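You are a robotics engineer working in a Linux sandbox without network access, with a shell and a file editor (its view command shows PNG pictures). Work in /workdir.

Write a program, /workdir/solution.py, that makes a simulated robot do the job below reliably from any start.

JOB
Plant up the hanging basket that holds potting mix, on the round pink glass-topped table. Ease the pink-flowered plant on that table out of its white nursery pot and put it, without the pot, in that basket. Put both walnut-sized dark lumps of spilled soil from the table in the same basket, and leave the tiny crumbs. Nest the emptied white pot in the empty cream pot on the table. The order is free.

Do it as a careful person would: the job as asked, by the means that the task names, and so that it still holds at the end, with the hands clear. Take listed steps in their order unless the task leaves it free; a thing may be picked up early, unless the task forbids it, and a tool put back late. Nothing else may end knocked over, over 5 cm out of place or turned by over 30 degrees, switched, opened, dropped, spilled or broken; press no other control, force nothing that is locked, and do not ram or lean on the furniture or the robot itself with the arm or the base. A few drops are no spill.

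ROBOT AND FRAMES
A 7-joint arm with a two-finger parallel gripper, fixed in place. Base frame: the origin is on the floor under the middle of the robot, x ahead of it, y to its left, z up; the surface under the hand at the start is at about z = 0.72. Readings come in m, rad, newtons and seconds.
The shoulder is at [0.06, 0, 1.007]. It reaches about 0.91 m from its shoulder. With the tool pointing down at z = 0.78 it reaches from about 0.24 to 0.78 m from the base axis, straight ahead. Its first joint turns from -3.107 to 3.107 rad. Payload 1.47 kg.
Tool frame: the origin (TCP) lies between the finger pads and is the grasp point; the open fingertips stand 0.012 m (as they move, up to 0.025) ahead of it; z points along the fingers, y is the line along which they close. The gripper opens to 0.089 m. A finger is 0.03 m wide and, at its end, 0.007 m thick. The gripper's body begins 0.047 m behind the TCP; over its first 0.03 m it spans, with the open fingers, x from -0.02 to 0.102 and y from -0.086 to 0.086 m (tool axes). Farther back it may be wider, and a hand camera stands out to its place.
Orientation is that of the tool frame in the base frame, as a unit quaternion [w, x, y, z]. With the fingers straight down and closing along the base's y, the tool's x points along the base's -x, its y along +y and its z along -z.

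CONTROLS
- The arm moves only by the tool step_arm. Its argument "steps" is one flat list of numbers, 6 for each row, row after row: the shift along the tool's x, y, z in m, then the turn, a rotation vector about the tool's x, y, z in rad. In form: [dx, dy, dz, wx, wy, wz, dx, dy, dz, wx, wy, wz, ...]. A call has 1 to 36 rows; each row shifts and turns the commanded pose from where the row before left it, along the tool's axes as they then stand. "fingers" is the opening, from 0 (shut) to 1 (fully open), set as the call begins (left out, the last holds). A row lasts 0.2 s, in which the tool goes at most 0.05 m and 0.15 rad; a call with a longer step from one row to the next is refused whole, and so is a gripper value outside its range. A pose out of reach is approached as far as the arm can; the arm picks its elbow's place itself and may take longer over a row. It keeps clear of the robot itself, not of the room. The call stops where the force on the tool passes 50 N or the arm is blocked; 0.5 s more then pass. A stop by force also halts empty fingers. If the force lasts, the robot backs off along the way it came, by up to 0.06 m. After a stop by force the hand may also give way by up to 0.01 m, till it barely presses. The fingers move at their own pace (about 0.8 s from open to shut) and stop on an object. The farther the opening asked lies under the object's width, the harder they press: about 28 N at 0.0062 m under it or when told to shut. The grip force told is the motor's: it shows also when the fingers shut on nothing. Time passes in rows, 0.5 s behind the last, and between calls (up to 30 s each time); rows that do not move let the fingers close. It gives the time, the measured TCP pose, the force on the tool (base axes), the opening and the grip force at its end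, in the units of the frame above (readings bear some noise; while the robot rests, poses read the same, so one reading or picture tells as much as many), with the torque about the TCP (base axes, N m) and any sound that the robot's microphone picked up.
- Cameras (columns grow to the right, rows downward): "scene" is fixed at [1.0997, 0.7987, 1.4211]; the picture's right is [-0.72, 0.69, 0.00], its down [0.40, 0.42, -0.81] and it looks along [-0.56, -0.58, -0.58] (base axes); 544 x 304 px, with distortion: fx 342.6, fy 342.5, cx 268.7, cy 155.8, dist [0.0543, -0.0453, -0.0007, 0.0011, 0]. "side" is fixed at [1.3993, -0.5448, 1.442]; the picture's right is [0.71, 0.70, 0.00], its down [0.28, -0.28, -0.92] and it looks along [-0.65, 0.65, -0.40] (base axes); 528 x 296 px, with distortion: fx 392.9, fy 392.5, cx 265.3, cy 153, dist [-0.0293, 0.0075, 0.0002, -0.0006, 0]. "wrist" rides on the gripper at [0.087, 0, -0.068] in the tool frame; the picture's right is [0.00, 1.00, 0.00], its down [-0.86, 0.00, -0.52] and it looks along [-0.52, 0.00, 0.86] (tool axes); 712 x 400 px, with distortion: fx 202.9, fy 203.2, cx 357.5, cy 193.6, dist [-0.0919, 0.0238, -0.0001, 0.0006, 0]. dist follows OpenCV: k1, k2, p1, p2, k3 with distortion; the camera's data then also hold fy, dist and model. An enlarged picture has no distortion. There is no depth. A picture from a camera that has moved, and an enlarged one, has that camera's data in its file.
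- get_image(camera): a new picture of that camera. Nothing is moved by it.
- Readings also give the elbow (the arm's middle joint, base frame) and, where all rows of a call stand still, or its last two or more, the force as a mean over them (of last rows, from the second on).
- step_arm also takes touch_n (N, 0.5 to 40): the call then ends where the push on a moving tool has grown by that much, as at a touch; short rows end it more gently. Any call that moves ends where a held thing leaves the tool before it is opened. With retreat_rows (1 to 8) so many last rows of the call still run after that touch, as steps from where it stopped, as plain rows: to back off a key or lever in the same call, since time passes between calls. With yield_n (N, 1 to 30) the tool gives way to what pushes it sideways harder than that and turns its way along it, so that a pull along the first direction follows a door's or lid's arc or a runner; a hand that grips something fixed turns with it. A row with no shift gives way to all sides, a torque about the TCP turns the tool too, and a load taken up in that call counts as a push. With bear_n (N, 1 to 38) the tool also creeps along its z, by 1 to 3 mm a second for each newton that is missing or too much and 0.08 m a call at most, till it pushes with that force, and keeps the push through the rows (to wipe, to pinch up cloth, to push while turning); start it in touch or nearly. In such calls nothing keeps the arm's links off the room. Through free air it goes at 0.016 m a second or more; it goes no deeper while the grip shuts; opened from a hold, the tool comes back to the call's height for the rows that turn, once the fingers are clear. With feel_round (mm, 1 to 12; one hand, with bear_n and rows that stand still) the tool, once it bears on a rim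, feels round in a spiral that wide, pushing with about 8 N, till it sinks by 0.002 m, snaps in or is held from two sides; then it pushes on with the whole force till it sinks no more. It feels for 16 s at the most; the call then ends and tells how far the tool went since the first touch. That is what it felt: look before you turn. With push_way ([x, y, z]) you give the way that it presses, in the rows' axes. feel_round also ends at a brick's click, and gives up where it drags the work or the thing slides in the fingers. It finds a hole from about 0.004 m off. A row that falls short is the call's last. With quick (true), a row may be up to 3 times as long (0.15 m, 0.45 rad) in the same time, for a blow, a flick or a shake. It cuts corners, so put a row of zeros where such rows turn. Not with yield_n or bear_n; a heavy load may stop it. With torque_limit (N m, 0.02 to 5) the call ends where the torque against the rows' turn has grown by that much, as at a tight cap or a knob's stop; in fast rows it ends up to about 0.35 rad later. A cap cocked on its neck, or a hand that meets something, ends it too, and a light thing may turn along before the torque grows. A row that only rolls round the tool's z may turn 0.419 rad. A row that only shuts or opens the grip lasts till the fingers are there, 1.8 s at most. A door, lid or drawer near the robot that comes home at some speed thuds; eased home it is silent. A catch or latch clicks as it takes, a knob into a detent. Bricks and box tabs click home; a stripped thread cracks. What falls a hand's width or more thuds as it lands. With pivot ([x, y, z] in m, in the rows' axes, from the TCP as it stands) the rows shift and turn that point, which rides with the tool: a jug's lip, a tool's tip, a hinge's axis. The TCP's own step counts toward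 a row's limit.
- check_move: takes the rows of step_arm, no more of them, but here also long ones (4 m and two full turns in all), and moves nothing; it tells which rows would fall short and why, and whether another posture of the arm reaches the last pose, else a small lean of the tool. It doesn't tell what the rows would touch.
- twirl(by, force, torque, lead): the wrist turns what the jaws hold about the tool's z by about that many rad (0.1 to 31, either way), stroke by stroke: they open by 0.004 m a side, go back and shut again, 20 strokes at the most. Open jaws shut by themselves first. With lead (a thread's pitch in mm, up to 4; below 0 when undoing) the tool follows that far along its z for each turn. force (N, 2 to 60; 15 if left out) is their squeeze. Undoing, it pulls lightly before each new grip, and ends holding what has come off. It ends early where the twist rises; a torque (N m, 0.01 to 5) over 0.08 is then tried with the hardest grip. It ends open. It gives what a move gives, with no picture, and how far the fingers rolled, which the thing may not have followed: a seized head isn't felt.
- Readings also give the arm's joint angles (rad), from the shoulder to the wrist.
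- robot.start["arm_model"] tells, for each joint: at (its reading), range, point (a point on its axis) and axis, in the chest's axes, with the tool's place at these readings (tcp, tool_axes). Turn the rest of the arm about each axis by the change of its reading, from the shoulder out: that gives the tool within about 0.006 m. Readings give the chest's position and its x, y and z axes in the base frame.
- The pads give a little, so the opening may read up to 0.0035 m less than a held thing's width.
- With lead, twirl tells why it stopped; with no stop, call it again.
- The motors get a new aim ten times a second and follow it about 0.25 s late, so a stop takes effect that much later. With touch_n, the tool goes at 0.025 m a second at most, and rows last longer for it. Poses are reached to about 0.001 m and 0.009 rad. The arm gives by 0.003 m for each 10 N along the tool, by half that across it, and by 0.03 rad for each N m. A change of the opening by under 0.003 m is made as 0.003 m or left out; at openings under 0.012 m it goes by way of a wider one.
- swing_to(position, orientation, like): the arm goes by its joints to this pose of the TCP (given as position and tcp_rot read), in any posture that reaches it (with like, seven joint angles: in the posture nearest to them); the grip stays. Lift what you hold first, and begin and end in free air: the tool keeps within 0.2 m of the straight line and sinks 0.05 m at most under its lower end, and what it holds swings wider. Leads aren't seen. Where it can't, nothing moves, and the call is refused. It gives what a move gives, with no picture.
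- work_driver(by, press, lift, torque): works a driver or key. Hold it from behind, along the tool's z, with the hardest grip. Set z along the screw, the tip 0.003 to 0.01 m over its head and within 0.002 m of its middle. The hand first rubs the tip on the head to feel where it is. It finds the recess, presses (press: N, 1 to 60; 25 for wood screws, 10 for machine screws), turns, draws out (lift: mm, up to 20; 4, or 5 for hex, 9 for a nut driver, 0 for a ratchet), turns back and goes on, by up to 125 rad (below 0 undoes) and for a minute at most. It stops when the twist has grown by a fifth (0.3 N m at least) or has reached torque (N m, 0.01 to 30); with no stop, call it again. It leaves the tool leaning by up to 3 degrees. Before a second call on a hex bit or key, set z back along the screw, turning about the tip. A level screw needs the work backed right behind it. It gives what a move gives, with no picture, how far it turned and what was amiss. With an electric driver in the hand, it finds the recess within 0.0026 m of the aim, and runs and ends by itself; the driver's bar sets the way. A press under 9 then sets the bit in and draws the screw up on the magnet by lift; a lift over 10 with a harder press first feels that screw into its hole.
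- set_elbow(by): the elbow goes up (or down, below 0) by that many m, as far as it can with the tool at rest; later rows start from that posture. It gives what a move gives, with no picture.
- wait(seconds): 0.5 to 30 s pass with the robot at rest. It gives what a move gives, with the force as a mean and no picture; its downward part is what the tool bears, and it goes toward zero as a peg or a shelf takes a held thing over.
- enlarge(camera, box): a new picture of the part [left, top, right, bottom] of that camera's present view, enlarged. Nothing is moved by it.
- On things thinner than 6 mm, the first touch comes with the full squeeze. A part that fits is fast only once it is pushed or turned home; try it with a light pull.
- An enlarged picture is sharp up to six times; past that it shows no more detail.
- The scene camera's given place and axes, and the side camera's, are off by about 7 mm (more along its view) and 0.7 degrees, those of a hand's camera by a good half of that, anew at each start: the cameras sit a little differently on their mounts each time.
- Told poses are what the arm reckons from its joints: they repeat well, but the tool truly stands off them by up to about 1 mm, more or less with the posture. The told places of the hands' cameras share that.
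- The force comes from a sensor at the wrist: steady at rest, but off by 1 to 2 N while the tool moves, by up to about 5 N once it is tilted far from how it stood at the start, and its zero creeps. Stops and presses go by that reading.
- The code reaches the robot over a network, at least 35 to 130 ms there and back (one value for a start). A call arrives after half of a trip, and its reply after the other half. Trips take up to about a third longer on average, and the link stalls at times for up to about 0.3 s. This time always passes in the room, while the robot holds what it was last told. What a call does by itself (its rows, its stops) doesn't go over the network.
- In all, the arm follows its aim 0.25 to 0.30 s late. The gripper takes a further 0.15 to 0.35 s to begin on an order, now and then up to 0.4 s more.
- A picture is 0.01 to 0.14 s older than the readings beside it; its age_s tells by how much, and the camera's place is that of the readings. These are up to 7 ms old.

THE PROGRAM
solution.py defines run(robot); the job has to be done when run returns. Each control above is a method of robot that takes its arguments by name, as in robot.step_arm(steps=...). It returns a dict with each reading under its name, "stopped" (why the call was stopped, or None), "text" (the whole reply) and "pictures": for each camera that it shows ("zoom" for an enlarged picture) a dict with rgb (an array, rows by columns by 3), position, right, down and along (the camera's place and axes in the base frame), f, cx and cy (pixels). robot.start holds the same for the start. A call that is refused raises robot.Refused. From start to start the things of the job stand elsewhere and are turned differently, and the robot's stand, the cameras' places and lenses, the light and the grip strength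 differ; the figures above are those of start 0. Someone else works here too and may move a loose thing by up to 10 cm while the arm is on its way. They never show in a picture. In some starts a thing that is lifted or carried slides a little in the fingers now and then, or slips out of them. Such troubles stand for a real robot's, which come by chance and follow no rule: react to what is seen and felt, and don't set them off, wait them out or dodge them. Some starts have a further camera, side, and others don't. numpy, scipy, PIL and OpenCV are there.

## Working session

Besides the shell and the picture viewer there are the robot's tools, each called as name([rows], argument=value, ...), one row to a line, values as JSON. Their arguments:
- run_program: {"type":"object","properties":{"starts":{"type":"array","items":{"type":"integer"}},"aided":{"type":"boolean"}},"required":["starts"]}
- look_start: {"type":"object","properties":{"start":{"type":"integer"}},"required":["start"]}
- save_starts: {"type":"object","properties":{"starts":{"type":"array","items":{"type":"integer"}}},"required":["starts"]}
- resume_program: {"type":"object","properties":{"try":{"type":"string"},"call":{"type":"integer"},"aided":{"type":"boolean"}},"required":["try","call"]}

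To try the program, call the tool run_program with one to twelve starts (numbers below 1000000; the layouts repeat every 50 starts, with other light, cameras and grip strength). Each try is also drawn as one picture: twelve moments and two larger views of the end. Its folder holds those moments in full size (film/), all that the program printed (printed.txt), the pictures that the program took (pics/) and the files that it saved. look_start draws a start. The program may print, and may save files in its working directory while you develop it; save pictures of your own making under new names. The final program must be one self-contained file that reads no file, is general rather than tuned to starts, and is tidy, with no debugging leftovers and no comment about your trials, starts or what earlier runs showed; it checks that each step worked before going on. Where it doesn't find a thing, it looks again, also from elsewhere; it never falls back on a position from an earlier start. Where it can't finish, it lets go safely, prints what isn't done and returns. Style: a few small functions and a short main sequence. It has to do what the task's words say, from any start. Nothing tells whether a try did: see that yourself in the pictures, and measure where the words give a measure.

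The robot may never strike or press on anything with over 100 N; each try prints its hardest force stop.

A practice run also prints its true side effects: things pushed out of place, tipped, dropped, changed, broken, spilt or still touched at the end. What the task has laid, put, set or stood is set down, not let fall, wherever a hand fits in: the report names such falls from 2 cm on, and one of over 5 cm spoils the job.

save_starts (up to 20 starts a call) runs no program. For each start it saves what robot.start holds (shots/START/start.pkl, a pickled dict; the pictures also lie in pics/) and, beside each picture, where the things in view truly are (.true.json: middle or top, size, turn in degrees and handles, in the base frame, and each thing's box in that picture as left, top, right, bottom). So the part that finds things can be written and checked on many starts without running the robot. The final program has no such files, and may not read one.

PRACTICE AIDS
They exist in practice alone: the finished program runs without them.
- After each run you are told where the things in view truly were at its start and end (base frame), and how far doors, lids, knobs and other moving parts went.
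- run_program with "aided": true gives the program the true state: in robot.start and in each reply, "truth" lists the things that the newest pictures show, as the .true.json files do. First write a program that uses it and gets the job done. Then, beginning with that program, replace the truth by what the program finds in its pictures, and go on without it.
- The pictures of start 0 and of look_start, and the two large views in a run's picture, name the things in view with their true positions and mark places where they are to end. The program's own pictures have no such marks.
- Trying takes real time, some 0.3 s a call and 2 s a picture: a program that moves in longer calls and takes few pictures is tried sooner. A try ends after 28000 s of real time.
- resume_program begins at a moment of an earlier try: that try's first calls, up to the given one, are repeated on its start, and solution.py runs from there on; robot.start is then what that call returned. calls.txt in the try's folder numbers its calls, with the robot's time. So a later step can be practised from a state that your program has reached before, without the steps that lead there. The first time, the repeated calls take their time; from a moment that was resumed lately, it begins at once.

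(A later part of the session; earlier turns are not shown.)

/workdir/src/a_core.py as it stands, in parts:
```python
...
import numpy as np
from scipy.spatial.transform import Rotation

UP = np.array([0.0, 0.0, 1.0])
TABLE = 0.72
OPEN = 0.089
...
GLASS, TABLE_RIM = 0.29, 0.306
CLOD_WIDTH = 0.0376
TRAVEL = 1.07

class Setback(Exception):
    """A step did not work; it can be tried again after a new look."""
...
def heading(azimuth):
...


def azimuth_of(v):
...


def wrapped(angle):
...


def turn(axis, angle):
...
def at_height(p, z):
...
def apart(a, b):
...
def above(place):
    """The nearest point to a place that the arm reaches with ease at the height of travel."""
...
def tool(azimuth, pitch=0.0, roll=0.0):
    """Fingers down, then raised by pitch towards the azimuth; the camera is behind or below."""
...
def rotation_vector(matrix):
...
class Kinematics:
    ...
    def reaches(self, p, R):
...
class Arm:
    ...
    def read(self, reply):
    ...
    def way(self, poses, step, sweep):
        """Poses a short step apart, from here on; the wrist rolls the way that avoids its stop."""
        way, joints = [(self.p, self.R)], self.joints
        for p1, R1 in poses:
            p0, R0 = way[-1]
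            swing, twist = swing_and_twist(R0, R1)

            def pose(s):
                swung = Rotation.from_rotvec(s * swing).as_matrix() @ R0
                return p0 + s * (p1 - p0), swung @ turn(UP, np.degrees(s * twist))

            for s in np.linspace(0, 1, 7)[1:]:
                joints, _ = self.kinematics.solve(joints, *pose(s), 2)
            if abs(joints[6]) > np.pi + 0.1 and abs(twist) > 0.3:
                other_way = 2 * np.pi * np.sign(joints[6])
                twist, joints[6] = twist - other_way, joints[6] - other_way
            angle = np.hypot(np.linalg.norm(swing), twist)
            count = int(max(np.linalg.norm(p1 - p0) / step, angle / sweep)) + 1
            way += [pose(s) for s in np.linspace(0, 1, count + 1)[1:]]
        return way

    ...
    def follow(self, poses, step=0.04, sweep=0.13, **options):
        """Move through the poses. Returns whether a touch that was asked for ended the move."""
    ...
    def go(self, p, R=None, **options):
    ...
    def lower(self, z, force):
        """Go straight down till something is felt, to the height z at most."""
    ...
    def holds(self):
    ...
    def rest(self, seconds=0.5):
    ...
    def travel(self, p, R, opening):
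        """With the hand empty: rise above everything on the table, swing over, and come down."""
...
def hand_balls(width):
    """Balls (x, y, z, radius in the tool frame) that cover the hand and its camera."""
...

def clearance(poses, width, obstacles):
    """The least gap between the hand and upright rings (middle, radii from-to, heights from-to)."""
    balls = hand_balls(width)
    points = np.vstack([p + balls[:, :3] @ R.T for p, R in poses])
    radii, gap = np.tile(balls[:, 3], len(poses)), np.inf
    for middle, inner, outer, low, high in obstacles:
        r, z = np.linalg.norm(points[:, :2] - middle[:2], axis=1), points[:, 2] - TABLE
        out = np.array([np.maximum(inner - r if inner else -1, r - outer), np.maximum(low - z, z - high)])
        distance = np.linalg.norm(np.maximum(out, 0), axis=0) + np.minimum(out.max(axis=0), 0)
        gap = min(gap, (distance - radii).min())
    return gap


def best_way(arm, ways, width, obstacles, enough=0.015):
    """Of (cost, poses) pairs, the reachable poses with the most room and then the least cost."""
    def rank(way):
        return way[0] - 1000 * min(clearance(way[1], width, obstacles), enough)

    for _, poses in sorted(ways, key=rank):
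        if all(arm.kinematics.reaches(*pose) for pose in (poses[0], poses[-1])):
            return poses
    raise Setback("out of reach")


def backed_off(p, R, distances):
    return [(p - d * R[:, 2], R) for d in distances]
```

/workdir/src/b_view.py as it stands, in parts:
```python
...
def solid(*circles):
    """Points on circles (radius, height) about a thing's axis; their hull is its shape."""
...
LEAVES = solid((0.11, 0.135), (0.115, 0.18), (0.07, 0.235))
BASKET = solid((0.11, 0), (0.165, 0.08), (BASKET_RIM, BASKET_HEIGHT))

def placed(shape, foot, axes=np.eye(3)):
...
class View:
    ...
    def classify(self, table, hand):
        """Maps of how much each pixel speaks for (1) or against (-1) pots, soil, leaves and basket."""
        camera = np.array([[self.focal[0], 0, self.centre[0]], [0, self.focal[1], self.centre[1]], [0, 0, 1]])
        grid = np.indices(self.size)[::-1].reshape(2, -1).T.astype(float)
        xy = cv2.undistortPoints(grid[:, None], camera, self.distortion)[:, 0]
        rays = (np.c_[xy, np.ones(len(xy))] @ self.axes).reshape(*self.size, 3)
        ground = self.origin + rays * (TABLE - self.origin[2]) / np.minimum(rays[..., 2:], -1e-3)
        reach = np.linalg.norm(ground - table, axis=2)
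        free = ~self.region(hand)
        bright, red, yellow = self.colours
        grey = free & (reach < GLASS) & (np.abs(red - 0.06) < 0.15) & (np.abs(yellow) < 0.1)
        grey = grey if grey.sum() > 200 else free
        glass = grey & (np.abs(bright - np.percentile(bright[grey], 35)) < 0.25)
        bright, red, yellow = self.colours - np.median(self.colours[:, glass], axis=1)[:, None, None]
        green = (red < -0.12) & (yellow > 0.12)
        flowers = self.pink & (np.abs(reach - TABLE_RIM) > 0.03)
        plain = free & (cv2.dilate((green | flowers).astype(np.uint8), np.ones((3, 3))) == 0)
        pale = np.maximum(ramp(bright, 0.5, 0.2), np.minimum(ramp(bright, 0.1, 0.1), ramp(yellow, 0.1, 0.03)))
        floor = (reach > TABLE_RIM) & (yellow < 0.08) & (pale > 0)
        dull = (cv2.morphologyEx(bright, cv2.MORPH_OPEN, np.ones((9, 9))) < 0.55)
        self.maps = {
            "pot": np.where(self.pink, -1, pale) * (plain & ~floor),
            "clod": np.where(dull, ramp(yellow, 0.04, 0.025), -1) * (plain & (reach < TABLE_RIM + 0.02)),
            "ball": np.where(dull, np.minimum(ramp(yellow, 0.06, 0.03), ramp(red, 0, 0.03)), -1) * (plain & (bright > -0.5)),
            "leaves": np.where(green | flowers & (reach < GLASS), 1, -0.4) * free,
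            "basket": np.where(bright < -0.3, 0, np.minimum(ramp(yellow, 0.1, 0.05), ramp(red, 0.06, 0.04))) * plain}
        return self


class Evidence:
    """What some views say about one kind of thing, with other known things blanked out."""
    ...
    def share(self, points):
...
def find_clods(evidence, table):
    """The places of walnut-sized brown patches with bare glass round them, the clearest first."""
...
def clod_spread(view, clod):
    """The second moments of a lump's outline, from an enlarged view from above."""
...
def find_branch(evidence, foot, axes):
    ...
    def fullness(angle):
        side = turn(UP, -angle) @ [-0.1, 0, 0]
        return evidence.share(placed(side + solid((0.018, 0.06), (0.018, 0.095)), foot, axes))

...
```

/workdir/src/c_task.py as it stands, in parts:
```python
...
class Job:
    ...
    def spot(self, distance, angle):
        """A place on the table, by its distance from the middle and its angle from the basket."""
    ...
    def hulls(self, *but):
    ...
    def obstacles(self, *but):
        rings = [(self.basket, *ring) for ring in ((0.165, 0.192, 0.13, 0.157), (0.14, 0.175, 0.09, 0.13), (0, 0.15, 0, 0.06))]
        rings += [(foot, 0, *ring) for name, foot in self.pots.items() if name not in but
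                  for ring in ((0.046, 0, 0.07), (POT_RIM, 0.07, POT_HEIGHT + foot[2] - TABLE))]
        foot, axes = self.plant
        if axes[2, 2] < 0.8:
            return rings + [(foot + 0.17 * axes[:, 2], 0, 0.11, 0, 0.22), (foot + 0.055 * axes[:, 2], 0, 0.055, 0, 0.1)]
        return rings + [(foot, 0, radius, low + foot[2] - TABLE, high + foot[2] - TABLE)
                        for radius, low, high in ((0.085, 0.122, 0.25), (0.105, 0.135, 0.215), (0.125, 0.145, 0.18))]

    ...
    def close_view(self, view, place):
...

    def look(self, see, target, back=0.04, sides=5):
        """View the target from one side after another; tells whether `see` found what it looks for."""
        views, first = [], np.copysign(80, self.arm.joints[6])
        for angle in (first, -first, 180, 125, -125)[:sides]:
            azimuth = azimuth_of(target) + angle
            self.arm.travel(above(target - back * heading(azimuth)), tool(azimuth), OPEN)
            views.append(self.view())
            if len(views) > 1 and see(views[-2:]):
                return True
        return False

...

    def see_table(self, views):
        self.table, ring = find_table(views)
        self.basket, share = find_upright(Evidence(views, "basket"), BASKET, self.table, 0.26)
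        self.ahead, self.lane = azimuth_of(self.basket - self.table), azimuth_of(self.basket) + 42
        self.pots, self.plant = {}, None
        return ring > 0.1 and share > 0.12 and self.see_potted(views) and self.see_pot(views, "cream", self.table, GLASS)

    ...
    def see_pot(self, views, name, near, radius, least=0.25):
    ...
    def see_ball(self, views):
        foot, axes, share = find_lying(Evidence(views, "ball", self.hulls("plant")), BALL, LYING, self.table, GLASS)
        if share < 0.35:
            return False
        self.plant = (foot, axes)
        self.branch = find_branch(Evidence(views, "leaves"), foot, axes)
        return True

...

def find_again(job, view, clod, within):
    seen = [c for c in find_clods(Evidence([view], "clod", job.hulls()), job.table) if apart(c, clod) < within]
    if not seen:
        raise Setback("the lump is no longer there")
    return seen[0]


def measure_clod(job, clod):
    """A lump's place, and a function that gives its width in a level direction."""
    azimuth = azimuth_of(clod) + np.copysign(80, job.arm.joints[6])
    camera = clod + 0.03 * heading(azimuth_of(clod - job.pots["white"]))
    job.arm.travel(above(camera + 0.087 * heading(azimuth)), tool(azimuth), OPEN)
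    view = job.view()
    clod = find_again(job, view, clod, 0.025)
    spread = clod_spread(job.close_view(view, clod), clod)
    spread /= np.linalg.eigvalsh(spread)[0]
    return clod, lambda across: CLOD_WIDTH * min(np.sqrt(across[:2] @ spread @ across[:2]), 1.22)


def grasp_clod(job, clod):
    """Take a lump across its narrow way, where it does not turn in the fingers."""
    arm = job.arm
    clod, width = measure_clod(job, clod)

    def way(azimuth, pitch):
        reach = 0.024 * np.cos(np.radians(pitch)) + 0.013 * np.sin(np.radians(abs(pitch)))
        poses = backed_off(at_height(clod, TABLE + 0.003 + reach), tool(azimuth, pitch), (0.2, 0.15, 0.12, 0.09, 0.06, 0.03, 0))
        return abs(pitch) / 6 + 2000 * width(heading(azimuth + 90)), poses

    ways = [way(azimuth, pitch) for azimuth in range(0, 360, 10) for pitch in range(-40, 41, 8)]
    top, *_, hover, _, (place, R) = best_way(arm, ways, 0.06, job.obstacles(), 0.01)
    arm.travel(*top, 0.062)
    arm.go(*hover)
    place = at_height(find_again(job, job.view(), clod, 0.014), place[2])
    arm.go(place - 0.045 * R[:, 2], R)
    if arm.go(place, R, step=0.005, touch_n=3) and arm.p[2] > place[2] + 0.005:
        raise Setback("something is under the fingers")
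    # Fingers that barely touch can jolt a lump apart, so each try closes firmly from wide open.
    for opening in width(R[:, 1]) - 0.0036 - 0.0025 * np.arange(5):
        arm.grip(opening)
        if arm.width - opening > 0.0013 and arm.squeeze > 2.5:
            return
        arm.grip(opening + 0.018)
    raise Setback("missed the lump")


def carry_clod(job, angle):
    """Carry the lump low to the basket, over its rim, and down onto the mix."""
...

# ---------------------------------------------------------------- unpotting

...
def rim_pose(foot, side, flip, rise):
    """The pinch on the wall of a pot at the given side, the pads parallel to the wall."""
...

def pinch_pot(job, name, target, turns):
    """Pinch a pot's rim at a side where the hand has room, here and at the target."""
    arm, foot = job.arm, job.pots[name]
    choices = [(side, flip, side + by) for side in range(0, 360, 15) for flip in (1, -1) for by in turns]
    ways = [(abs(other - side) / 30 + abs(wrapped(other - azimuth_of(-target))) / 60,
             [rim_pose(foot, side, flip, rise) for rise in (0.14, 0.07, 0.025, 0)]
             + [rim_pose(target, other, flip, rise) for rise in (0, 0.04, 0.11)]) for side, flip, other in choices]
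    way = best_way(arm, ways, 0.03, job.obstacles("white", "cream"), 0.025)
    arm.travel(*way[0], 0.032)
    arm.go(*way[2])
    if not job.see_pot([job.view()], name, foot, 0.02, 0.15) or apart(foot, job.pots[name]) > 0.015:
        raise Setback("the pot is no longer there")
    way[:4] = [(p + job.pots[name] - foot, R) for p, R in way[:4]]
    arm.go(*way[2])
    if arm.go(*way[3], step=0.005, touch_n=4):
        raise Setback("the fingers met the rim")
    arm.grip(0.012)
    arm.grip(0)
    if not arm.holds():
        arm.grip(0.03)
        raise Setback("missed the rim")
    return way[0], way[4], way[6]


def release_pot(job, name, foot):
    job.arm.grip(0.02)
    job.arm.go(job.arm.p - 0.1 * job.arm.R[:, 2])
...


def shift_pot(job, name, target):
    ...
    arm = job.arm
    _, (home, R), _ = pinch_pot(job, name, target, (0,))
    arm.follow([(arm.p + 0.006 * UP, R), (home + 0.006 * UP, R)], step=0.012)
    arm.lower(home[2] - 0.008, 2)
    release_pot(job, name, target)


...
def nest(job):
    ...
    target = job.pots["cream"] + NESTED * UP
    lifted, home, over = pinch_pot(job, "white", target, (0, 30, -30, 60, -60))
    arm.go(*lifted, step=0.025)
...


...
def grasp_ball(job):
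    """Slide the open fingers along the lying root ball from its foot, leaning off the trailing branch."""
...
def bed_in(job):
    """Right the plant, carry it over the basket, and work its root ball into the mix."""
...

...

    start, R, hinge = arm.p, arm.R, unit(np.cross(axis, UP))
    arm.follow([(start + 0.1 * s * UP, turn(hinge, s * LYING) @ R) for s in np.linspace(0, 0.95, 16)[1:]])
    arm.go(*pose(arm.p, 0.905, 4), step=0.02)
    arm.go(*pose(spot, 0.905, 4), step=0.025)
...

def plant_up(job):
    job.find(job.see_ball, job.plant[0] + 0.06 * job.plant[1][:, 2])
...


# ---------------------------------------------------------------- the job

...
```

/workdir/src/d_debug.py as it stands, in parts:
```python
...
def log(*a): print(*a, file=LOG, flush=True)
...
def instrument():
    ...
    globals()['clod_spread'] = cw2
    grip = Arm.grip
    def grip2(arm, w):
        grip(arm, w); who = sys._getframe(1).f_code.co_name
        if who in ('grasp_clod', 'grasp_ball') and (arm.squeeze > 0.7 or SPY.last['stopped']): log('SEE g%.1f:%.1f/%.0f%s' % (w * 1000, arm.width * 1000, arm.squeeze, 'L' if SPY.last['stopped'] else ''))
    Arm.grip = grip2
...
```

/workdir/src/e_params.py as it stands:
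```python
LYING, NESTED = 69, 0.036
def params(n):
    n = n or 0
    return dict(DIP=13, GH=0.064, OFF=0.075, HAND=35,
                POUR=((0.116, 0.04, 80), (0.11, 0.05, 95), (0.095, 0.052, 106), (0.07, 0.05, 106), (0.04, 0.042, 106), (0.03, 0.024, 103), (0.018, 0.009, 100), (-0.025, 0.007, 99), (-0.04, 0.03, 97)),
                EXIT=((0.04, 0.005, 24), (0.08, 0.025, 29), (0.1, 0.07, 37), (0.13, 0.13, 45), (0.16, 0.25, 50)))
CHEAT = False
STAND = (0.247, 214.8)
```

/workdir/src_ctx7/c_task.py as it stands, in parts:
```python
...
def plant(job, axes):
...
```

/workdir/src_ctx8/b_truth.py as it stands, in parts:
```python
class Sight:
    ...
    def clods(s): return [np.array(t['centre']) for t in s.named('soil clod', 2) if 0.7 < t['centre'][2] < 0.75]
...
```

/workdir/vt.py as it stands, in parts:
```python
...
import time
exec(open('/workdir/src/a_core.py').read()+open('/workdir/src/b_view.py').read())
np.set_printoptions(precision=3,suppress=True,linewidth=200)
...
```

```bash
cd /workdir; cp -r src src_ctx9
python3 - <<'E'
import re
def sub(f,a,b,cnt=1):
    s=open(f).read(); assert a in s,(f,a[:60]); open(f,'w').write(s.replace(a,b,cnt))
A='src/a_core.py'; B='src/b_view.py'; C='src/c_task.py'; D='src/d_debug.py'
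sub(A,'import Rotation','import Rotation, Slerp')
sub(A,'CLOD_WIDTH = 0.0376\n','LYING, NESTED = 69, 0.036\n')
sub('src/e_params.py','LYING, NESTED = 69, 0.036\n','')
sub(A,'count = int(max(np.linalg.norm(p1 - p0) / step, angle / sweep)) + 1','count = int(np.ceil(max(np.linalg.norm(p1 - p0) / step, angle / sweep) - 1e-6))')
s=open(A).read(); i=s.index('def clearance(')
s=s[:i]+'''def clearance(poses, width, obstacles):
    """The least gap, along the way, between the hand and rings (middle, radii, heights over the table)."""
    knots, times = np.arange(len(poses)), np.linspace(0, len(poses) - 1, 6 * len(poses) - 5)
    places = np.array([np.interp(times, knots, along) for along in zip(*(p for p, _ in poses))]).T
    frames = Slerp(knots, Rotation.from_matrix([R for _, R in poses]))(times).as_matrix()
    balls, gap = hand_balls(width), np.inf
    points = places[:, None] + balls[:, :3] @ frames.transpose(0, 2, 1)
    for middle, inner, outer, low, high in obstacles:
        r, z = np.linalg.norm(points[..., :2] - middle[:2], axis=2), points[..., 2] - TABLE
        out = np.array([np.maximum(inner - r if inner else -1, r - outer), np.maximum(low - z, z - high)])
        distance = np.linalg.norm(np.maximum(out, 0), axis=0) + np.minimum(out.max(axis=0), 0)
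        gap = min(gap, (distance - balls[:, 3]).min())
    return gap


def best_way(arm, ways, width, obstacles, enough, least=-0.008):
    """Of (cost, poses) pairs, the reachable poses that best weigh cost against room (in mm)."""
    gaps = [clearance(poses, width, obstacles) for _, poses in ways]
    ranks = [cost - 1000 * (min(gap, enough) + 3 * min(gap, 0)) for (cost, _), gap in zip(ways, gaps)]
    for k in np.argsort(ranks):
        poses = ways[k][1]
        if gaps[k] > least and all(arm.kinematics.reaches(*pose) for pose in (poses[0], poses[-1])):
            return poses
    raise Setback("there is no room for the hand")


def drawn_back(p, R, distance, straight):
    """The pose at a distance along a way out that runs straight back for a stretch and then up."""
    return p - min(distance, straight) * R[:, 2] + max(distance - straight, 0) * UP, R
'''
open(A,'w').write(s)

sub(B,'BASKET = solid(','CLOD = solid((0.012, -0.012), (0.018, -0.005), (0.018, 0.005), (0.012, 0.012))\nBASKET = solid(')
sub(B,'np.where(green | flowers & (reach < GLASS), 1, -0.4) * free','np.where(green | flowers & (reach < GLASS), 1, -0.4 * ~self.pink) * free')
sub(B,'solid((0.018, 0.06), (0.018, 0.095))','solid((0.03, 0.05), (0.03, 0.085))')

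s=open(C).read()
i=s.index('    def look(self'); j=s.index('    def see_table')
s=s[:i]+'''    def sides(self, target):
        first = np.copysign(80, self.arm.joints[6])
        return azimuth_of(target) + np.array([first, -first, 180, 125, -125])

    def look(self, see, target, back, azimuths):
        """View the target from one side after another; tells whether `see` found what it looks for."""
        views = []
        for azimuth in azimuths:
            self.arm.travel(above(target - back * heading(azimuth)), tool(azimuth), OPEN)
            views.append(self.view())
            if len(views) > 1 and see(views[-2:]):
                return True
        return False

    def find(self, see, target, back=0.04, azimuths=None):
        if not self.look(see, target, back, self.sides(target) if azimuths is None else azimuths):
            raise Setback("it is not to be seen from any side")

'''+s[j:]
s=s.replace('if share < 0.35:\n            return False\n        self.plant','if share < 0.25:\n            return False\n        self.plant')
s=s.replace("        foot, axes = self.plant\n        if axes[2, 2] < 0.8:","        rings += [(clod, 0, 0.022, 0, 0.03) for clod in self.clods]\n        foot, axes = self.plant\n        if axes[2, 2] < 0.8:")
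i=s.index('def find_again('); j=s.index('# ---------------------------------------------------------------- unpotting')
s=s[:i]+'''def measure_clod(job, clod):
    """A lump's place, and a function that gives the width of its firm core in a level direction."""
    azimuth = job.sides(clod)[0]
    camera = clod + 0.03 * heading(azimuth_of(clod - job.pots["white"]))
    job.arm.travel(above(camera + 0.087 * heading(azimuth)), tool(azimuth), OPEN)
    view = job.view()
    seen = [c for c in find_clods(Evidence([view], "clod", job.hulls()), job.table) if apart(c, clod) < 0.02]
    if not seen:
        return clod, lambda across: 0.04
    spread = clod_spread(job.close_view(view, seen[0]), seen[0])
    least = np.linalg.eigvalsh(spread)[0]
    core = np.interp(4 * np.sqrt(least), (0.031, 0.039, 0.046), (0.028, 0.0368, 0.039))
    return (clod + seen[0]) / 2, lambda across: core * min((across[:2] @ spread @ across[:2] / least) ** 0.75, 1.22)


def grasp_clod(job, clod):
    """Take a lump across its narrow way, where it does not turn in the fingers."""
    arm = job.arm
    clod, width = measure_clod(job, clod)

    def way(azimuth, pitch, straight):
        reach = 0.024 * np.cos(np.radians(pitch)) + 0.013 * np.sin(np.radians(abs(pitch)))
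        place, R = at_height(clod, TABLE + 0.003 + reach), tool(azimuth, pitch)
        poses = [drawn_back(place, R, distance, straight) for distance in (0.3, 0.2, 0.11, 0.06, 0.03, 0)]
        return abs(pitch) / 6 + 3000 * width(heading(azimuth + 90)) - 5 * straight, poses

    ways = [way(azimuth, pitch, straight) for azimuth in range(0, 360, 10)
            for pitch in range(-48, 41, 8) for straight in (0.03, 0.11, 0.2)]
    poses = best_way(arm, ways, 0.06, job.obstacles(), 0.01)
    place, R = poses[-1]
    arm.travel(*poses[0], 0.062)
    arm.follow(poses[1:4])
    if Evidence([job.view()], "clod", job.hulls()).share(placed(CLOD, clod)) < -0.2:
        failure = "the lump is no longer there"
    elif arm.follow(poses[4:], step=0.005, touch_n=3) and arm.p[2] > place[2] + 0.005:
        failure = "something is under the fingers"
    elif close_on_clod(arm, width(R[:, 1])):
        return
    else:
        failure = "missed the lump"
    arm.follow([pose for pose in poses[::-1] if pose[0][2] > arm.p[2] + 0.005])
    raise Setback(failure)


def close_on_clod(arm, width):
    """Fingers that barely touch can jolt a lump apart, so each try closes firmly from well open."""
    for opening in np.arange(width - 0.0046, 0.018, -0.003):
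        arm.grip(opening)
        if arm.width - opening > 0.0014 and arm.squeeze > 2.5:
            return True
        arm.grip(opening + 0.016)
    return False


def carry_clod(job, angle):
    """Carry the lump gently and low towards the basket, over its rim, and down onto the mix."""
    arm, place = job.arm, job.basket + 0.098 * heading(job.lane + angle)
    start, R, azimuth = arm.p + 0.006 * UP, arm.R, azimuth_of(-arm.R[:, 0])

    def way_over(straight, share, gate, z):
        back = start - straight * R[:, 2]
        low = at_height(back, max(back[2], TABLE + 0.06))
        near = low + share * at_height(job.spot(0.14, 218) - low, 0)
        poses = [(p, R) for p in (start, back, low, near, at_height(near, z))]
        return 20 * straight - 3 * share + 40 * z + 10 * gate[0], poses + [(at_height(job.spot(*gate), z), tool(azimuth))]

    def way_in(azimuth, pitch):
        poses = [over[-1]] + [(at_height(place, z), tool(azimuth, pitch)) for z in (0.93, 0.88, 0.825)]
        return abs(pitch) / 10 + np.linalg.norm(rotation_vector(poses[0][1].T @ poses[1][1])) / 2, poses

    over = best_way(arm, [way_over(straight, share, gate, z) for straight in (0.024, 0.11, 0.2) for share in (0, 0.3, 0.6, 1)
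                          for gate in ((0.05, 240), (0.12, 260)) for z in (0.93, 1.01)], 0.04, job.obstacles(), 0.012, -1)
    down = best_way(arm, [way_in(azimuth, pitch) for azimuth in range(0, 360, 15) for pitch in range(-24, 25, 12)],
                    0.055, job.obstacles(), 0.008, -1)
    arm.follow(over[:-1], step=0.013)
    arm.follow(down[:-1], step=0.03)
    if not arm.holds():
        raise Setback("the fingers are empty")
    for _ in range(2):
        arm.lower(0.8, 1.2)
        arm.rest(1)
    arm.grip(arm.width + 0.01)
    arm.go(*down[1])


def gather_clod(job):
    sides = job.sides(job.table)
    if not job.look(job.see_clods, job.table, 0.15, sides if job.gathered < 2 else sides[:2]):
        return job.gathered >= 2
    clearest = job.clods[:max(1, 2 - job.gathered)]
    grasp_clod(job, job.clods.pop(np.argmax([apart(clod, job.pots["white"]) for clod in clearest])))
    try:
        carry_clod(job, 78 + 36 * (job.gathered % 2))
    except Slip:
        if apart(job.arm.p, job.basket) > 0.16:
            raise
    job.gathered += 1
    return False


'''+s[j:]
i=s.index('def pinch_pot('); j=s.index('def release_pot(')
s=s[:i]+'''def pinch_pot(job, name, target, lift, turns):
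    """Pinch a pot's rim at a side where the hand has room all the way to the target."""
    arm, foot = job.arm, job.pots[name]

    def way(side, flip, other):
        poses = [rim_pose(foot, side, flip, rise) for rise in (0.16, 0.025, 0, lift + target[2] - foot[2])]
        poses += [rim_pose(target, other, flip, rise) for rise in (lift, 0)]
        return abs(other - side) / 30 + abs(wrapped(other - azimuth_of(-target))) / 60, poses

    ways = [way(side, flip, side + by) for side in range(0, 360, 15) for flip in (1, -1) for by in turns]
    poses = best_way(arm, ways, 0.03, job.obstacles("white", "cream"), 0.025)
    arm.travel(*poses[0], 0.032)
    arm.go(*poses[1])
    if not job.see_pot([job.view()], name, foot, 0.02, 0.15) or apart(foot, job.pots[name]) > 0.015:
        raise Setback("the pot is no longer there")
    if arm.go(*poses[2], step=0.005, touch_n=4):
        raise Setback("the fingers met the rim")
    arm.grip(0.012)
    arm.grip(0)
    if not arm.holds():
        arm.grip(0.03)
        raise Setback("missed the rim")
    return poses[3:]


'''+s[j:]
s=s.replace('''    _, (home, R), _ = pinch_pot(job, name, target, (0,))
    arm.follow([(arm.p + 0.006 * UP, R), (home + 0.006 * UP, R)], step=0.012)
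    arm.lower(home[2] - 0.008, 2)''','''    *poses, (home, _) = pinch_pot(job, name, target, 0.006, (0,))
    arm.follow(poses, step=0.012)
    arm.lower(home[2] - 0.008, 2)''')
s=s.replace('lifted, home, over = pinch_pot(job, "white", target, (0, 30, -30, 60, -60))','lifted, over, home = pinch_pot(job, "white", target, 0.105, (0, 30, -30, 60, -60))')
s=s.replace('''    arm.follow([(start + 0.1 * s * UP, turn(hinge, s * LYING) @ R) for s in np.linspace(0, 0.95, 16)[1:]])
''','''    back = -0.05 * heading(azimuth_of(axis))
    arm.follow([(start + 0.1 * s * UP + min(4 * s, 1) * back, turn(hinge, s * LYING) @ R)
                for s in np.linspace(0, 0.95, 16)[1:]])
''')
i=s.index('def plant_up('); j=s.index('# ---------------------------------------------------------------- the job')
s=s[:i]+'''def find_plant(job):
    """View the lying plant from behind its foot, where the leaves hide neither ball nor branch."""
    for _ in range(2):
        foot, axes = job.plant
        job.find(job.see_ball, foot, 0.08, azimuth_of(axes[:, 2]) + np.array([50, -50, 180, 110, -110]))
        if apart(foot, job.plant[0]) < 0.04 and axes[:, 2] @ job.plant[1][:, 2] > 0.95:
            break


def plant_up(job):
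    find_plant(job)
    grasp_ball(job)
    bed_in(job)
    return job.look(job.see_planted, job.basket, 0.1, job.sides(job.basket))


'''+s[j:]
open(C,'w').write(s)
sub(D,"if who in ('grasp_clod', 'grasp_ball')","if who in ('close_on_clod', 'grasp_ball')")
sub(D,"    grip = Arm.grip\n","""    bw = best_way
    def bw2(arm, ways, width, obstacles, *a):
        poses = bw(arm, ways, width, obstacles, *a); g = clearance(poses, width, obstacles)
        log('SEE' if g < 0.005 else 'way', 'gap %.0f' % (g * 1000), sys._getframe(1).f_code.co_name); return poses
    globals()['best_way'] = bw2
    grip = Arm.grip
""")
sub('src/e_params.py','OFF=0.075','OFF=(0.075, 0.09, 0.105)[n % 3]')
E
./b.sh a_core.py b_view.py c_task.py e_params.py d_debug.py; grep -n "pinch_pot" -A22 src_ctx9/c_task.py | sed -n 10,16p; grep -h "SEE pot" runs/090_start1[5789]/log.txt | paste -sd' ' | sed 's/SEE pot ok//g' | cut -c1-900
```

```text
314-    arm.go(*way[2])
315-    if not job.see_pot([job.view()], name, foot, 0.02, 0.15) or apart(foot, job.pots[name]) > 0.015:
316-        raise Setback("the pot is no longer there")
317-    way[:4] = [(p + job.pots[name] - foot, R) for p, R in way[:4]]
318-    arm.go(*way[2])
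319-    if arm.go(*way[3], step=0.005, touch_n=4):
320-        raise Setback("the fingers met the rim")
 white(1 -3) 0.44 0.28 0.31 0.46 0.12  cream(1 -3) 0.45  cream(1 -1) 0.66  cream(2 0) 0.44  cream(2 -1) 0.64  white(2 -1) 0.49 0.09  white(2 -1) 0.49  white(6 -5) 0.56  white(2 -4) 0.51 0.03  white(2 -1) 0.37  white(6 -6) 0.44  white(2 -3) 0.38 0.32 0.31 0.46 0.11  cream(0 -2) 0.77  cream(1 0) 0.65  white(0 3) 0.44 0.04  white(2 1) 0.43  white(3 -1) 0.42  white(-0 -1) 0.44  cream(-0 1) 0.70  white(1 -2) 0.38  white(2 -6) 0.37 0.28 0.31 0.46 0.10  cream(1 -5) 0.80  cream(0 -5) 0.63  white(-0 4) 0.52 0.04  white(-2 4) 0.53  white(-1 -2) 0.45  white(-1 2) 0.49 0.08  white(-3 4) 0.50  white(-1 -2) 0.46  white(2 -6) 0.47  cream(-0 -5) 0.67  white(3 -7) 0.34  white(3 -4) 0.36 0.29 0.31 0.46 0.11  cream(1 -6) 0.80  cream(1 -5) 0.57  white(4 -5) 0.46 0.11  white(-0 4) 0.38  white(1 -0) 0.38  white(1 -4) 0.42  cream(1 -4) 0.59  white(3 -5) 0.31
```

run_program(starts=[14,15,16,20,21,22], aided=true)

```text
start 14: the program ran to its end; ended at 302 s after 186 calls; force stops 0; side effects: pink main pot tipped; picture: runs/091_start14/film.png
truly, at the start (base frame, m): pink calibrachoa plant middle [0.378, 0.264, 0.776], turned -45.0 degrees; planted hanging basket middle [0.643, 0.485, 0.798], turned -35.0 degrees; soil clod middle [0.523, 0.216, 0.736], turned 147.0 degrees; soil clod middle [0.58, 0.115, 0.732], turned 89.0 degrees; pink calibrachoa nursery pot middle [0.378, 0.264, 0.781], turned -165.0 degrees; spare nursery pot middle [0.672, 0.163, 0.781], turned -45.0 degrees; pink calibrachoa shoots middle [0.438, 0.26, 0.904], turned to 0.1 degrees (shut 0.0, open -50.0); pink calibrachoa shoots middle [0.383, 0.202, 0.896], turned to 0.1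 degrees (shut 0.0, open -50.0); pink calibrachoa shoots middle [0.376, 0.327, 0.901], turned to 0.2 degrees (shut 0.0, open -50.0); pink calibrachoa shoots middle [0.307, 0.273, 0.874], turned to 0.2 degrees (shut 0.0, open -50.0); plant label middle [0.382, 0.48, 0.89], turned 51.0 degrees; plant food jar lid middle [0.36, 0.499, 0.88], turned -39.0 degrees; plant food jar middle [0.36, 0.499, 0.803], turned -39.0 degrees; soil crumb middle [0.304, 0.411, 0.724], turned -45.0 degrees
truly, at the end (base frame, m): pink calibrachoa plant middle [0.388, 0.138, 0.769], turned -22.0 degrees; planted hanging basket middle [0.643, 0.485, 0.798], turned -35.0 degrees; soil clod middle [0.565, 0.483, 0.817], turned -145.0 degrees; soil clod middle [0.569, 0.51, 0.8], turned 155.0 degrees; pink calibrachoa nursery pot middle [0.546, 0.13, 0.766], turned -172.0 degrees; spare nursery pot middle [0.672, 0.163, 0.781], turned -45.0 degrees; pink calibrachoa shoots middle [0.471, 0.214, 0.844], turned to -2.4 degrees (shut 0.0, open -50.0); pink calibrachoa shoots middle [0.368, 0.23, 0.845], turned to -0.3 degrees (shut 0.0, open -50.0); pink calibrachoa shoots middle [0.47, 0.254, 0.791], turned to -14.4 degrees (shut 0.0, open -50.0); pink calibrachoa shoots middle [0.4, 0.278, 0.776], turned to -3.6 degrees (shut 0.0, open -50.0); plant label middle [0.382, 0.48, 0.89], turned 51.0 degrees
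truly, parts that move: pink calibrachoa shoots turns from 0 (shut) to -50 (open) degrees: 0.1 at the start, 0.1 to 0.1 on the way, 0.1 at the end; pink calibrachoa shoots turns from 0 (shut) to -50 (open) degrees: 0.1 at the start, 0.1 to 0.1 on the way, 0.1 at the end; pink calibrachoa shoots turns from 0 (shut) to -50 (open) degrees: 0.2 at the start, 0.2 to 0.2 on the way, 0.2 at the end; pink calibrachoa shoots turns from 0 (shut) to -50 (open) degrees: 0.2 at the start, 0.2 to 0.2 on the way, 0.2 at the end; green begonia shoots turns from 0 (shut) to -50 (open) degrees: 0 at the start, 0 to 0 on the way, 0 at the end; green begonia shoots turns from 0 (shut) to -50 (open) degrees: 0 at the start, 0 to 0 on the way, 0 at the end; green begonia shoots turns from 0 (shut) to -50 (open) degrees: 0.1 at the start, 0.1 to 0.1 on the way, 0.1 at the end; pink calibrachoa shoots turns from 0 (shut) to -50 (open) degrees: -6.4 at the start, -6.4 to -6.4 on the way, -6.4 at the end

start 15: the program ran to its end; ended at 240 s after 168 calls; force stops 0; side effects: soil clod broken; soil clod broken; picture: runs/091_start15/film.png
truly, at the start (base frame, m): pink calibrachoa plant middle [0.413, 0.229, 0.776], turned -45.0 degrees; planted hanging basket middle [0.679, 0.45, 0.798], turned -35.0 degrees; soil clod middle [0.463, 0.059, 0.736], turned -144.0 degrees; soil clod middle [0.668, 0.093, 0.732], turned 101.0 degrees; pink calibrachoa nursery pot middle [0.413, 0.229, 0.781], turned -165.0 degrees; spare nursery pot middle [0.561, 0.154, 0.781], turned 48.0 degrees; pink calibrachoa shoots middle [0.419, 0.167, 0.896], turned to 0.1 degrees (shut 0.0, open -50.0); pink calibrachoa shoots middle [0.473, 0.225, 0.904], turned to 0.1 degrees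 (shut 0.0, open -50.0); pink calibrachoa shoots middle [0.343, 0.237, 0.874], turned to 0.2 degrees (shut 0.0, open -50.0); pink calibrachoa shoots middle [0.411, 0.292, 0.901], turned to 0.2 degrees (shut 0.0, open -50.0)
truly, at the end (base frame, m): pink calibrachoa plant middle [0.413, 0.229, 0.776], turned -45.0 degrees; planted hanging basket middle [0.679, 0.45, 0.798], turned -35.0 degrees; soil clod middle [0.505, 0.146, 0.732], turned 142.0 degrees; soil clod middle [0.602, 0.487, 0.798], turned 142.0 degrees; pink calibrachoa nursery pot middle [0.413, 0.229, 0.781], turned -165.0 degrees; spare nursery pot middle [0.587, 0.158, 0.781], turned 58.0 degrees; pink calibrachoa shoots middle [0.473, 0.225, 0.904], turned to 0.1 degrees (shut 0.0, open -50.0); pink calibrachoa shoots middle [0.419, 0.167, 0.896], turned to 0.1 degrees (shut 0.0, open -50.0); pink calibrachoa shoots middle [0.411, 0.292, 0.901], turned to 0.2 degrees (shut 0.0, open -50.0); pink calibrachoa shoots middle [0.343, 0.237, 0.874], turned to 0.2 degrees (shut 0.0, open -50.0)
truly, parts that move: pink calibrachoa shoots turns from 0 (shut) to -50 (open) degrees: 0.1 at the start, 0.1 to 0.1 on the way, 0.1 at the end; pink calibrachoa shoots turns from 0 (shut) to -50 (open) degrees: 0.1 at the start, 0.1 to 0.1 on the way, 0.1 at the end; pink calibrachoa shoots turns from 0 (shut) to -50 (open) degrees: 0.2 at the start, 0.2 to 0.2 on the way, 0.2 at the end; pink calibrachoa shoots turns from 0 (shut) to -50 (open) degrees: 0.2 at the start, 0.2 to 0.2 on the way, 0.2 at the end

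start 16: the program ran to its end; ended at 347 s after 195 calls; force stops 0; side effects: soil clod broken; picture: runs/091_start16/film.png
truly, at the start (base frame, m): pink calibrachoa plant middle [0.378, 0.264, 0.776], turned -45.0 degrees; planted hanging basket middle [0.643, 0.485, 0.798], turned -35.0 degrees; soil clod middle [0.424, 0.157, 0.736], turned 39.0 degrees; soil clod middle [0.522, 0.2, 0.732], turned -127.0 degrees; pink calibrachoa nursery pot middle [0.378, 0.264, 0.781], turned -165.0 degrees; spare nursery pot middle [0.672, 0.163, 0.781], turned -45.0 degrees; pink calibrachoa shoots middle [0.383, 0.202, 0.896], turned to 0.1 degrees (shut 0.0, open -50.0); pink calibrachoa shoots middle [0.438, 0.26, 0.904], turned to 0.1 degrees (shut 0.0, open -50.0); pink calibrachoa shoots middle [0.307, 0.273, 0.874], turned to 0.2 degrees (shut 0.0, open -50.0); pink calibrachoa shoots middle [0.376, 0.327, 0.901], turned to 0.2 degrees (shut 0.0, open -50.0)
truly, at the end (base frame, m): pink calibrachoa plant middle [0.671, 0.59, 0.848], turned -50.0 degrees; planted hanging basket middle [0.643, 0.485, 0.798], turned -35.0 degrees; soil clod middle [0.57, 0.486, 0.808], turned 161.0 degrees; soil clod middle [0.568, 0.509, 0.795], turned -46.0 degrees; pink calibrachoa nursery pot middle [0.673, 0.165, 0.818], turned 167.0 degrees; spare nursery pot middle [0.673, 0.165, 0.781], turned -45.0 degrees; plant label middle [0.382, 0.48, 0.89], turned 51.0 degrees; plant food jar lid middle [0.36, 0.499, 0.88], turned -39.0 degrees; pink calibrachoa shoots middle [0.623, 0.636, 0.951], turned to -4.1 degrees (shut 0.0, open -50.0); pink calibrachoa shoots middle [0.692, 0.565, 0.979], turned to -0.2 degrees (shut 0.0, open -50.0);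 plant food jar middle [0.36, 0.499, 0.803], turned -39.0 degrees; pink calibrachoa shoots middle [0.752, 0.614, 0.961], turned to 0.7 degrees (shut 0.0, open -50.0); pink calibrachoa shoots middle [0.696, 0.686, 0.947], turned to 1.1 degrees (shut 0.0, open -50.0); basket hanger cord middle [0.462, 0.498, 0.723]; basket hanger hook middle [0.445, 0.58, 0.723], turned 15.0 degrees; soil crumb middle [0.304, 0.411, 0.724], turned -45.0 degrees
truly, parts that move: pink calibrachoa shoots turns from 0 (shut) to -50 (open) degrees: 0.1 at the start, 0.1 to 0.1 on the way, 0.1 at the end; pink calibrachoa shoots turns from 0 (shut) to -50 (open) degrees: 0.1 at the start, 0.1 to 0.1 on the way, 0.1 at the end; pink calibrachoa shoots turns from 0 (shut) to -50 (open) degrees: 0.2 at the start, 0.2 to 0.2 on the way, 0.2 at the end; pink calibrachoa shoots turns from 0 (shut) to -50 (open) degrees: 0.2 at the start, 0.2 to 0.2 on the way, 0.2 at the end; pink calibrachoa shoots turns from 0 (shut) to -50 (open) degrees: -7.1 at the start, -7.1 to -7.1 on the way, -7.1 at the end; pink calibrachoa shoots turns from 0 (shut) to -50 (open) degrees: 0.1 at the start, 0.1 to 0.1 on the way, 0.1 at the end; pink calibrachoa shoots turns from 0 (shut) to -50 (open) degrees: 0.2 at the start, 0.2 to 0.2 on the way, 0.2 at the end; pink calibrachoa shoots turns from 0 (shut) to -50 (open) degrees: 0.2 at the start, 0.2 to 0.2 on the way, 0.2 at the end

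start 20: the program ran to its end; ended at 274 s after 202 calls; force stops 0; side effects: none; picture: runs/091_start20/film.png
truly, at the start (base frame, m): pink calibrachoa plant middle [0.413, 0.228, 0.776], turned -45.0 degrees; planted hanging basket middle [0.679, 0.45, 0.798], turned -35.0 degrees; soil clod middle [0.54, 0.186, 0.736], turned -125.0 degrees; soil clod middle [0.521, 0.062, 0.732], turned 43.0 degrees; pink calibrachoa nursery pot middle [0.413, 0.228, 0.781], turned -165.0 degrees; spare nursery pot middle [0.707, 0.127, 0.781], turned -45.0 degrees; pink calibrachoa shoots middle [0.412, 0.292, 0.901], turned to 0.2 degrees (shut 0.0, open -50.0); pink calibrachoa shoots middle [0.474, 0.225, 0.904], turned to 0.1 degrees (shut 0.0, open -50.0); pink calibrachoa shoots middle [0.419, 0.167, 0.896], turned to 0.1 degrees (shut 0.0, open -50.0); pink calibrachoa shoots middle [0.343, 0.237, 0.874], turned to 0.2 degrees (shut 0.0, open -50.0); plant label middle [0.417, 0.444, 0.89], turned 51.0 degrees; plant food jar lid middle [0.395, 0.464, 0.88], turned -39.0 degrees; plant food jar middle [0.395, 0.464, 0.803], turned -39.0 degrees; soil crumb middle [0.339, 0.375, 0.724], turned -45.0 degrees; basket hanger cord middle [0.498, 0.462, 0.723]
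truly, at the end (base frame, m): pink calibrachoa plant middle [0.413, 0.228, 0.776], turned -45.0 degrees; planted hanging basket middle [0.679, 0.45, 0.798], turned -35.0 degrees; soil clod middle [0.62, 0.461, 0.809], turned -13.0 degrees; soil clod middle [0.599, 0.481, 0.791], turned 139.0 degrees; pink calibrachoa nursery pot middle [0.413, 0.228, 0.781], turned -165.0 degrees; spare nursery pot middle [0.707, 0.127, 0.781], turned -45.0 degrees; plant label middle [0.417, 0.444, 0.89], turned 51.0 degrees; pink calibrachoa shoots middle [0.412, 0.292, 0.901], turned to 0.2 degrees (shut 0.0, open -50.0); plant food jar lid middle [0.395, 0.464, 0.88], turned -39.0 degrees; pink calibrachoa shoots middle [0.474, 0.225, 0.904], turned to 0.1 degrees (shut 0.0, open -50.0); pink calibrachoa shoots middle [0.419, 0.167, 0.896], turned to 0.1 degrees (shut 0.0, open -50.0); pink calibrachoa shoots middle [0.343, 0.237, 0.874], turned to 0.2 degrees (shut 0.0, open -50.0); plant food jar middle [0.395, 0.464, 0.803], turned -39.0 degrees; basket hanger cord middle [0.498, 0.462, 0.723]; basket hanger hook middle [0.481, 0.545, 0.723], turned 15.0 degrees
truly, parts that move: pink calibrachoa shoots turns from 0 (shut) to -50 (open) degrees: 0.2 at the start, 0.2 to 0.2 on the way, 0.2 at the end; pink calibrachoa shoots turns from 0 (shut) to -50 (open) degrees: 0.1 at the start, 0.1 to 0.1 on the way, 0.1 at the end; pink calibrachoa shoots turns from 0 (shut) to -50 (open) degrees: 0.1 at the start, 0.1 to 0.1 on the way, 0.1 at the end; pink calibrachoa shoots turns from 0 (shut) to -50 (open) degrees: 0.2 at the start, 0.2 to 0.2 on the way, 0.2 at the end

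start 21: the program ran to its end; ended at 336 s after 193 calls; force stops 0; side effects: none; picture: runs/091_start21/film.png
truly, at the start (base frame, m): pink calibrachoa plant middle [0.378, 0.193, 0.776], turned -45.0 degrees; planted hanging basket middle [0.643, 0.415, 0.798], turned -35.0 degrees; soil clod middle [0.469, 0.043, 0.736], turned 85.0 degrees; soil clod middle [0.537, 0.111, 0.732], turned 132.0 degrees; pink calibrachoa nursery pot middle [0.378, 0.193, 0.781], turned -165.0 degrees; spare nursery pot middle [0.672, 0.092, 0.781], turned -45.0 degrees; pink calibrachoa shoots middle [0.383, 0.132, 0.896], turned to 0.1 degrees (shut 0.0, open -50.0); pink calibrachoa shoots middle [0.438, 0.189, 0.904], turned to 0.1 degrees (shut 0.0, open -50.0); pink calibrachoa shoots middle [0.307, 0.202, 0.874], turned to 0.2 degrees (shut 0.0, open -50.0); pink calibrachoa shoots middle [0.376, 0.256, 0.901], turned to 0.2 degrees (shut 0.0, open -50.0); plant label middle [0.382, 0.409, 0.89], turned 51.0 degrees; plant food jar lid middle [0.36, 0.428, 0.88], turned -39.0 degrees
truly, at the end (base frame, m): pink calibrachoa plant middle [0.674, 0.491, 0.841], turned -52.0 degrees; planted hanging basket middle [0.643, 0.415, 0.798], turned -35.0 degrees; soil clod middle [0.571, 0.421, 0.807], turned 169.0 degrees; soil clod middle [0.57, 0.444, 0.795], turned -169.0 degrees; pink calibrachoa nursery pot middle [0.672, 0.091, 0.818], turned 172.0 degrees; spare nursery pot middle [0.672, 0.091, 0.781], turned -45.0 degrees; plant label middle [0.382, 0.409, 0.89], turned 51.0 degrees; pink calibrachoa shoots middle [0.642, 0.553, 0.94], turned to -2.0 degrees (shut 0.0, open -50.0); plant food jar lid middle [0.36, 0.428, 0.88],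 turned -39.0 degrees; pink calibrachoa shoots middle [0.712, 0.482, 0.969], turned to -0.5 degrees (shut 0.0, open -50.0); pink calibrachoa shoots middle [0.768, 0.527, 0.941], turned to -3.1 degrees (shut 0.0, open -50.0); pink calibrachoa shoots middle [0.718, 0.596, 0.923], turned to -0.9 degrees (shut 0.0, open -50.0); plant food jar middle [0.36, 0.428, 0.803], turned -39.0 degrees; basket hanger cord middle [0.462, 0.427, 0.723]; basket hanger hook middle [0.445, 0.509, 0.723], turned 15.0 degrees; soil crumb middle [0.345, 0.252, 0.725], turned -46.0 degrees
truly, parts that move: pink calibrachoa shoots turns from 0 (shut) to -50 (open) degrees: 0.1 at the start, 0.1 to 0.1 on the way, 0.1 at the end; pink calibrachoa shoots turns from 0 (shut) to -50 (open) degrees: 0.1 at the start, 0.1 to 0.1 on the way, 0.1 at the end; pink calibrachoa shoots turns from 0 (shut) to -50 (open) degrees: 0.2 at the start, 0.2 to 0.2 on the way, 0.2 at the end; pink calibrachoa shoots turns from 0 (shut) to -50 (open) degrees: 0.2 at the start, 0.2 to 0.2 on the way, 0.2 at the end; pink calibrachoa shoots turns from 0 (shut) to -50 (open) degrees: -9.3 at the start, -9.3 to -9.3 on the way, -9.3 at the end; pink calibrachoa shoots turns from 0 (shut) to -50 (open) degrees: 0.2 at the start, 0.2 to 0.2 on the way, 0.2 at the end; pink calibrachoa shoots turns from 0 (shut) to -50 (open) degrees: 0.1 at the start, 0.1 to 0.1 on the way, 0.1 at the end; pink calibrachoa shoots turns from 0 (shut) to -50 (open) degrees: 0.2 at the start, 0.2 to 0.2 on the way, 0.2 at the end

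start 22: the program ran to its end; ended at 374 s after 223 calls; force stops 0; side effects: soil clod broken; picture: runs/091_start22/film.png
truly, at the start (base frame, m): pink calibrachoa plant middle [0.378, 0.193, 0.776], turned -45.0 degrees; planted hanging basket middle [0.643, 0.415, 0.798], turned -35.0 degrees; soil clod middle [0.44, 0.053, 0.736], turned 108.0 degrees; soil clod middle [0.556, 0.063, 0.732], turned 25.0 degrees; pink calibrachoa nursery pot middle [0.378, 0.193, 0.781], turned -165.0 degrees; spare nursery pot middle [0.672, 0.092, 0.781], turned -45.0 degrees; pink calibrachoa shoots middle [0.383, 0.132, 0.896], turned to 0.1 degrees (shut 0.0, open -50.0); pink calibrachoa shoots middle [0.438, 0.189, 0.904], turned to 0.1 degrees (shut 0.0, open -50.0); pink calibrachoa shoots middle [0.376, 0.256, 0.901], turned to 0.2 degrees (shut 0.0, open -50.0); pink calibrachoa shoots middle [0.307, 0.202, 0.874], turned to 0.2 degrees (shut 0.0, open -50.0); plant label middle [0.382, 0.409, 0.89], turned 51.0 degrees; plant food jar lid middle [0.36, 0.428, 0.88], turned -39.0 degrees
truly, at the end (base frame, m): pink calibrachoa plant middle [0.378, 0.193, 0.776], turned -45.0 degrees; planted hanging basket middle [0.643, 0.415, 0.798], turned -35.0 degrees; soil clod middle [0.44, 0.053, 0.736], turned 108.0 degrees; soil clod middle [0.55, 0.067, 0.732], turned 32.0 degrees; pink calibrachoa nursery pot middle [0.378, 0.193, 0.781], turned -165.0 degrees; spare nursery pot middle [0.672, 0.092, 0.781], turned -45.0 degrees; pink calibrachoa shoots middle [0.438, 0.189, 0.904], turned to 0.1 degrees (shut 0.0, open -50.0); pink calibrachoa shoots middle [0.383, 0.132, 0.896], turned to 0.1 degrees (shut 0.0, open -50.0);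 pink calibrachoa shoots middle [0.376, 0.256, 0.901], turned to 0.2 degrees (shut 0.0, open -50.0); pink calibrachoa shoots middle [0.307, 0.202, 0.874], turned to 0.2 degrees (shut 0.0, open -50.0); soil crumb middle [0.305, 0.203, 0.725], turned -45.0 degrees; plant label middle [0.382, 0.409, 0.89], turned 51.0 degrees; basket hanger cord middle [0.462, 0.427, 0.723]; plant food jar lid middle [0.36, 0.428, 0.88], turned -39.0 degrees; plant food jar middle [0.36, 0.428, 0.803], turned -39.0 degrees
truly, parts that move: pink calibrachoa shoots turns from 0 (shut) to -50 (open) degrees: 0.1 at the start, 0.1 to 0.1 on the way, 0.1 at the end; pink calibrachoa shoots turns from 0 (shut) to -50 (open) degrees: 0.1 at the start, 0.1 to 0.1 on the way, 0.1 at the end; pink calibrachoa shoots turns from 0 (shut) to -50 (open) degrees: 0.2 at the start, 0.2 to 0.2 on the way, 0.2 at the end; pink calibrachoa shoots turns from 0 (shut) to -50 (open) degrees: 0.2 at the start, 0.2 to 0.2 on the way, 0.2 at the end
```

```bash
cd /workdir; cat > sum.sh <<'E'
#!/bin/bash
# sum.sh RUNPREFIX : one block per start
for d in $(ls -dv /workdir/runs/$1*); do echo -n "${d##*_start}: "; grep -h "^\(${2:-SEE\|PRINT\|EXC\|END}\)" $d/log.txt | grep -v "^SEE \(pot ok\|table ok\|clods\)" | sed 's/^SEE //; s/ ok / /; s/^pot //; s/^PRINT [a-z_]*: /!/' | cut -c1-110 | paste -sd'|' ; done
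E
./sum.sh 091
```

```text
14: cl41 40x45 a-14|!missed the lump|cl41 39x45 a-14|g33.1:34.4/1|g30.1:34.0/6|gap 3 carry_clod|cl49 47x52 a-3|g35.7:41.2/10|!the pot is no longer there|!the pot is no longer there|PRINT not done: nest|END tilt 70 [0.37 0.87 0.34]
15: cl41 39x44 a-3|g32.1:33.6/3|gap 1 carry_clod|cl49 46x51 a-4|g34.4:36.8/10|!there is no room for the hand|cl49 44x51 a-10|g33.7:35.6/6|!it slipped out of the fingers|cl49 42x52 a-10|g33.1:34.8/4|!it slipped out of the fingers|!there is no room for the hand|!there is no room for the hand|!there is no room for the hand|!there is no room for the hand|!there is no room for the hand|PRINT not done: gather_clod|END tilt 0 [-0. -0.  1.]
16: cl41 40x45 a10|g32.9:36.1/5|gap 3 carry_clod|cl49 46x53 a50|g34.4:40.9/14|ball (1 -1 1) daz 1 tilt 69 branch 35/23 0.74|g79.8:82.9/6|g76.6:82.9/20|planted  0.93 0.45|END tilt 19 [0.17 0.27 0.95]
20: cl41 39x42 a-4|g32.2:36.1/8|!the arm fell short|cl49 45x51 a-13|g35.0:36.7/5|gap 4 carry_clod|!the arm fell short|PRINT not done: gather_clod|END tilt 0 [-0. -0.  1.]
21: cl41 38x42 a-10|g31.2:35.6/10|cl49 44x49 a-3|g33.9:38.1/10|ball (-0 -1 1) daz -0 tilt 69 branch 35/26 0.69|g79.8:84.0/16|planted  0.89 0.31|END tilt 30 [0.32 0.39 0.86]
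22: cl41 38x43 a-11|g31.7:35.1/11|!there is no room for the hand|cl41 37x42 a-7|g29.8:34.1/11|!there is no room for the hand|cl41 36x42 a-7|g28.6:33.3/12|!there is no room for the hand|cl41 35x42 a-6|g28.0:32.8/12|!there is no room for the hand|cl41 34x42 a-6|g26.8:32.0/12|!there is no room for the hand|cl41 34x43 a-8|g26.7:32.0/13|!there is no room for the hand|cl41 33x43 a-7|g26.2:31.7/13|!there is no room for the hand|cl41 33x43 a-7|g26.0:31.7/13|!there is no room for the hand|cl41 34x42 a-5|g26.2:31.2/13|!there is no room for the hand|PRINT not done: gather_clod|END tilt 0 [-0. -0.  1.]
```

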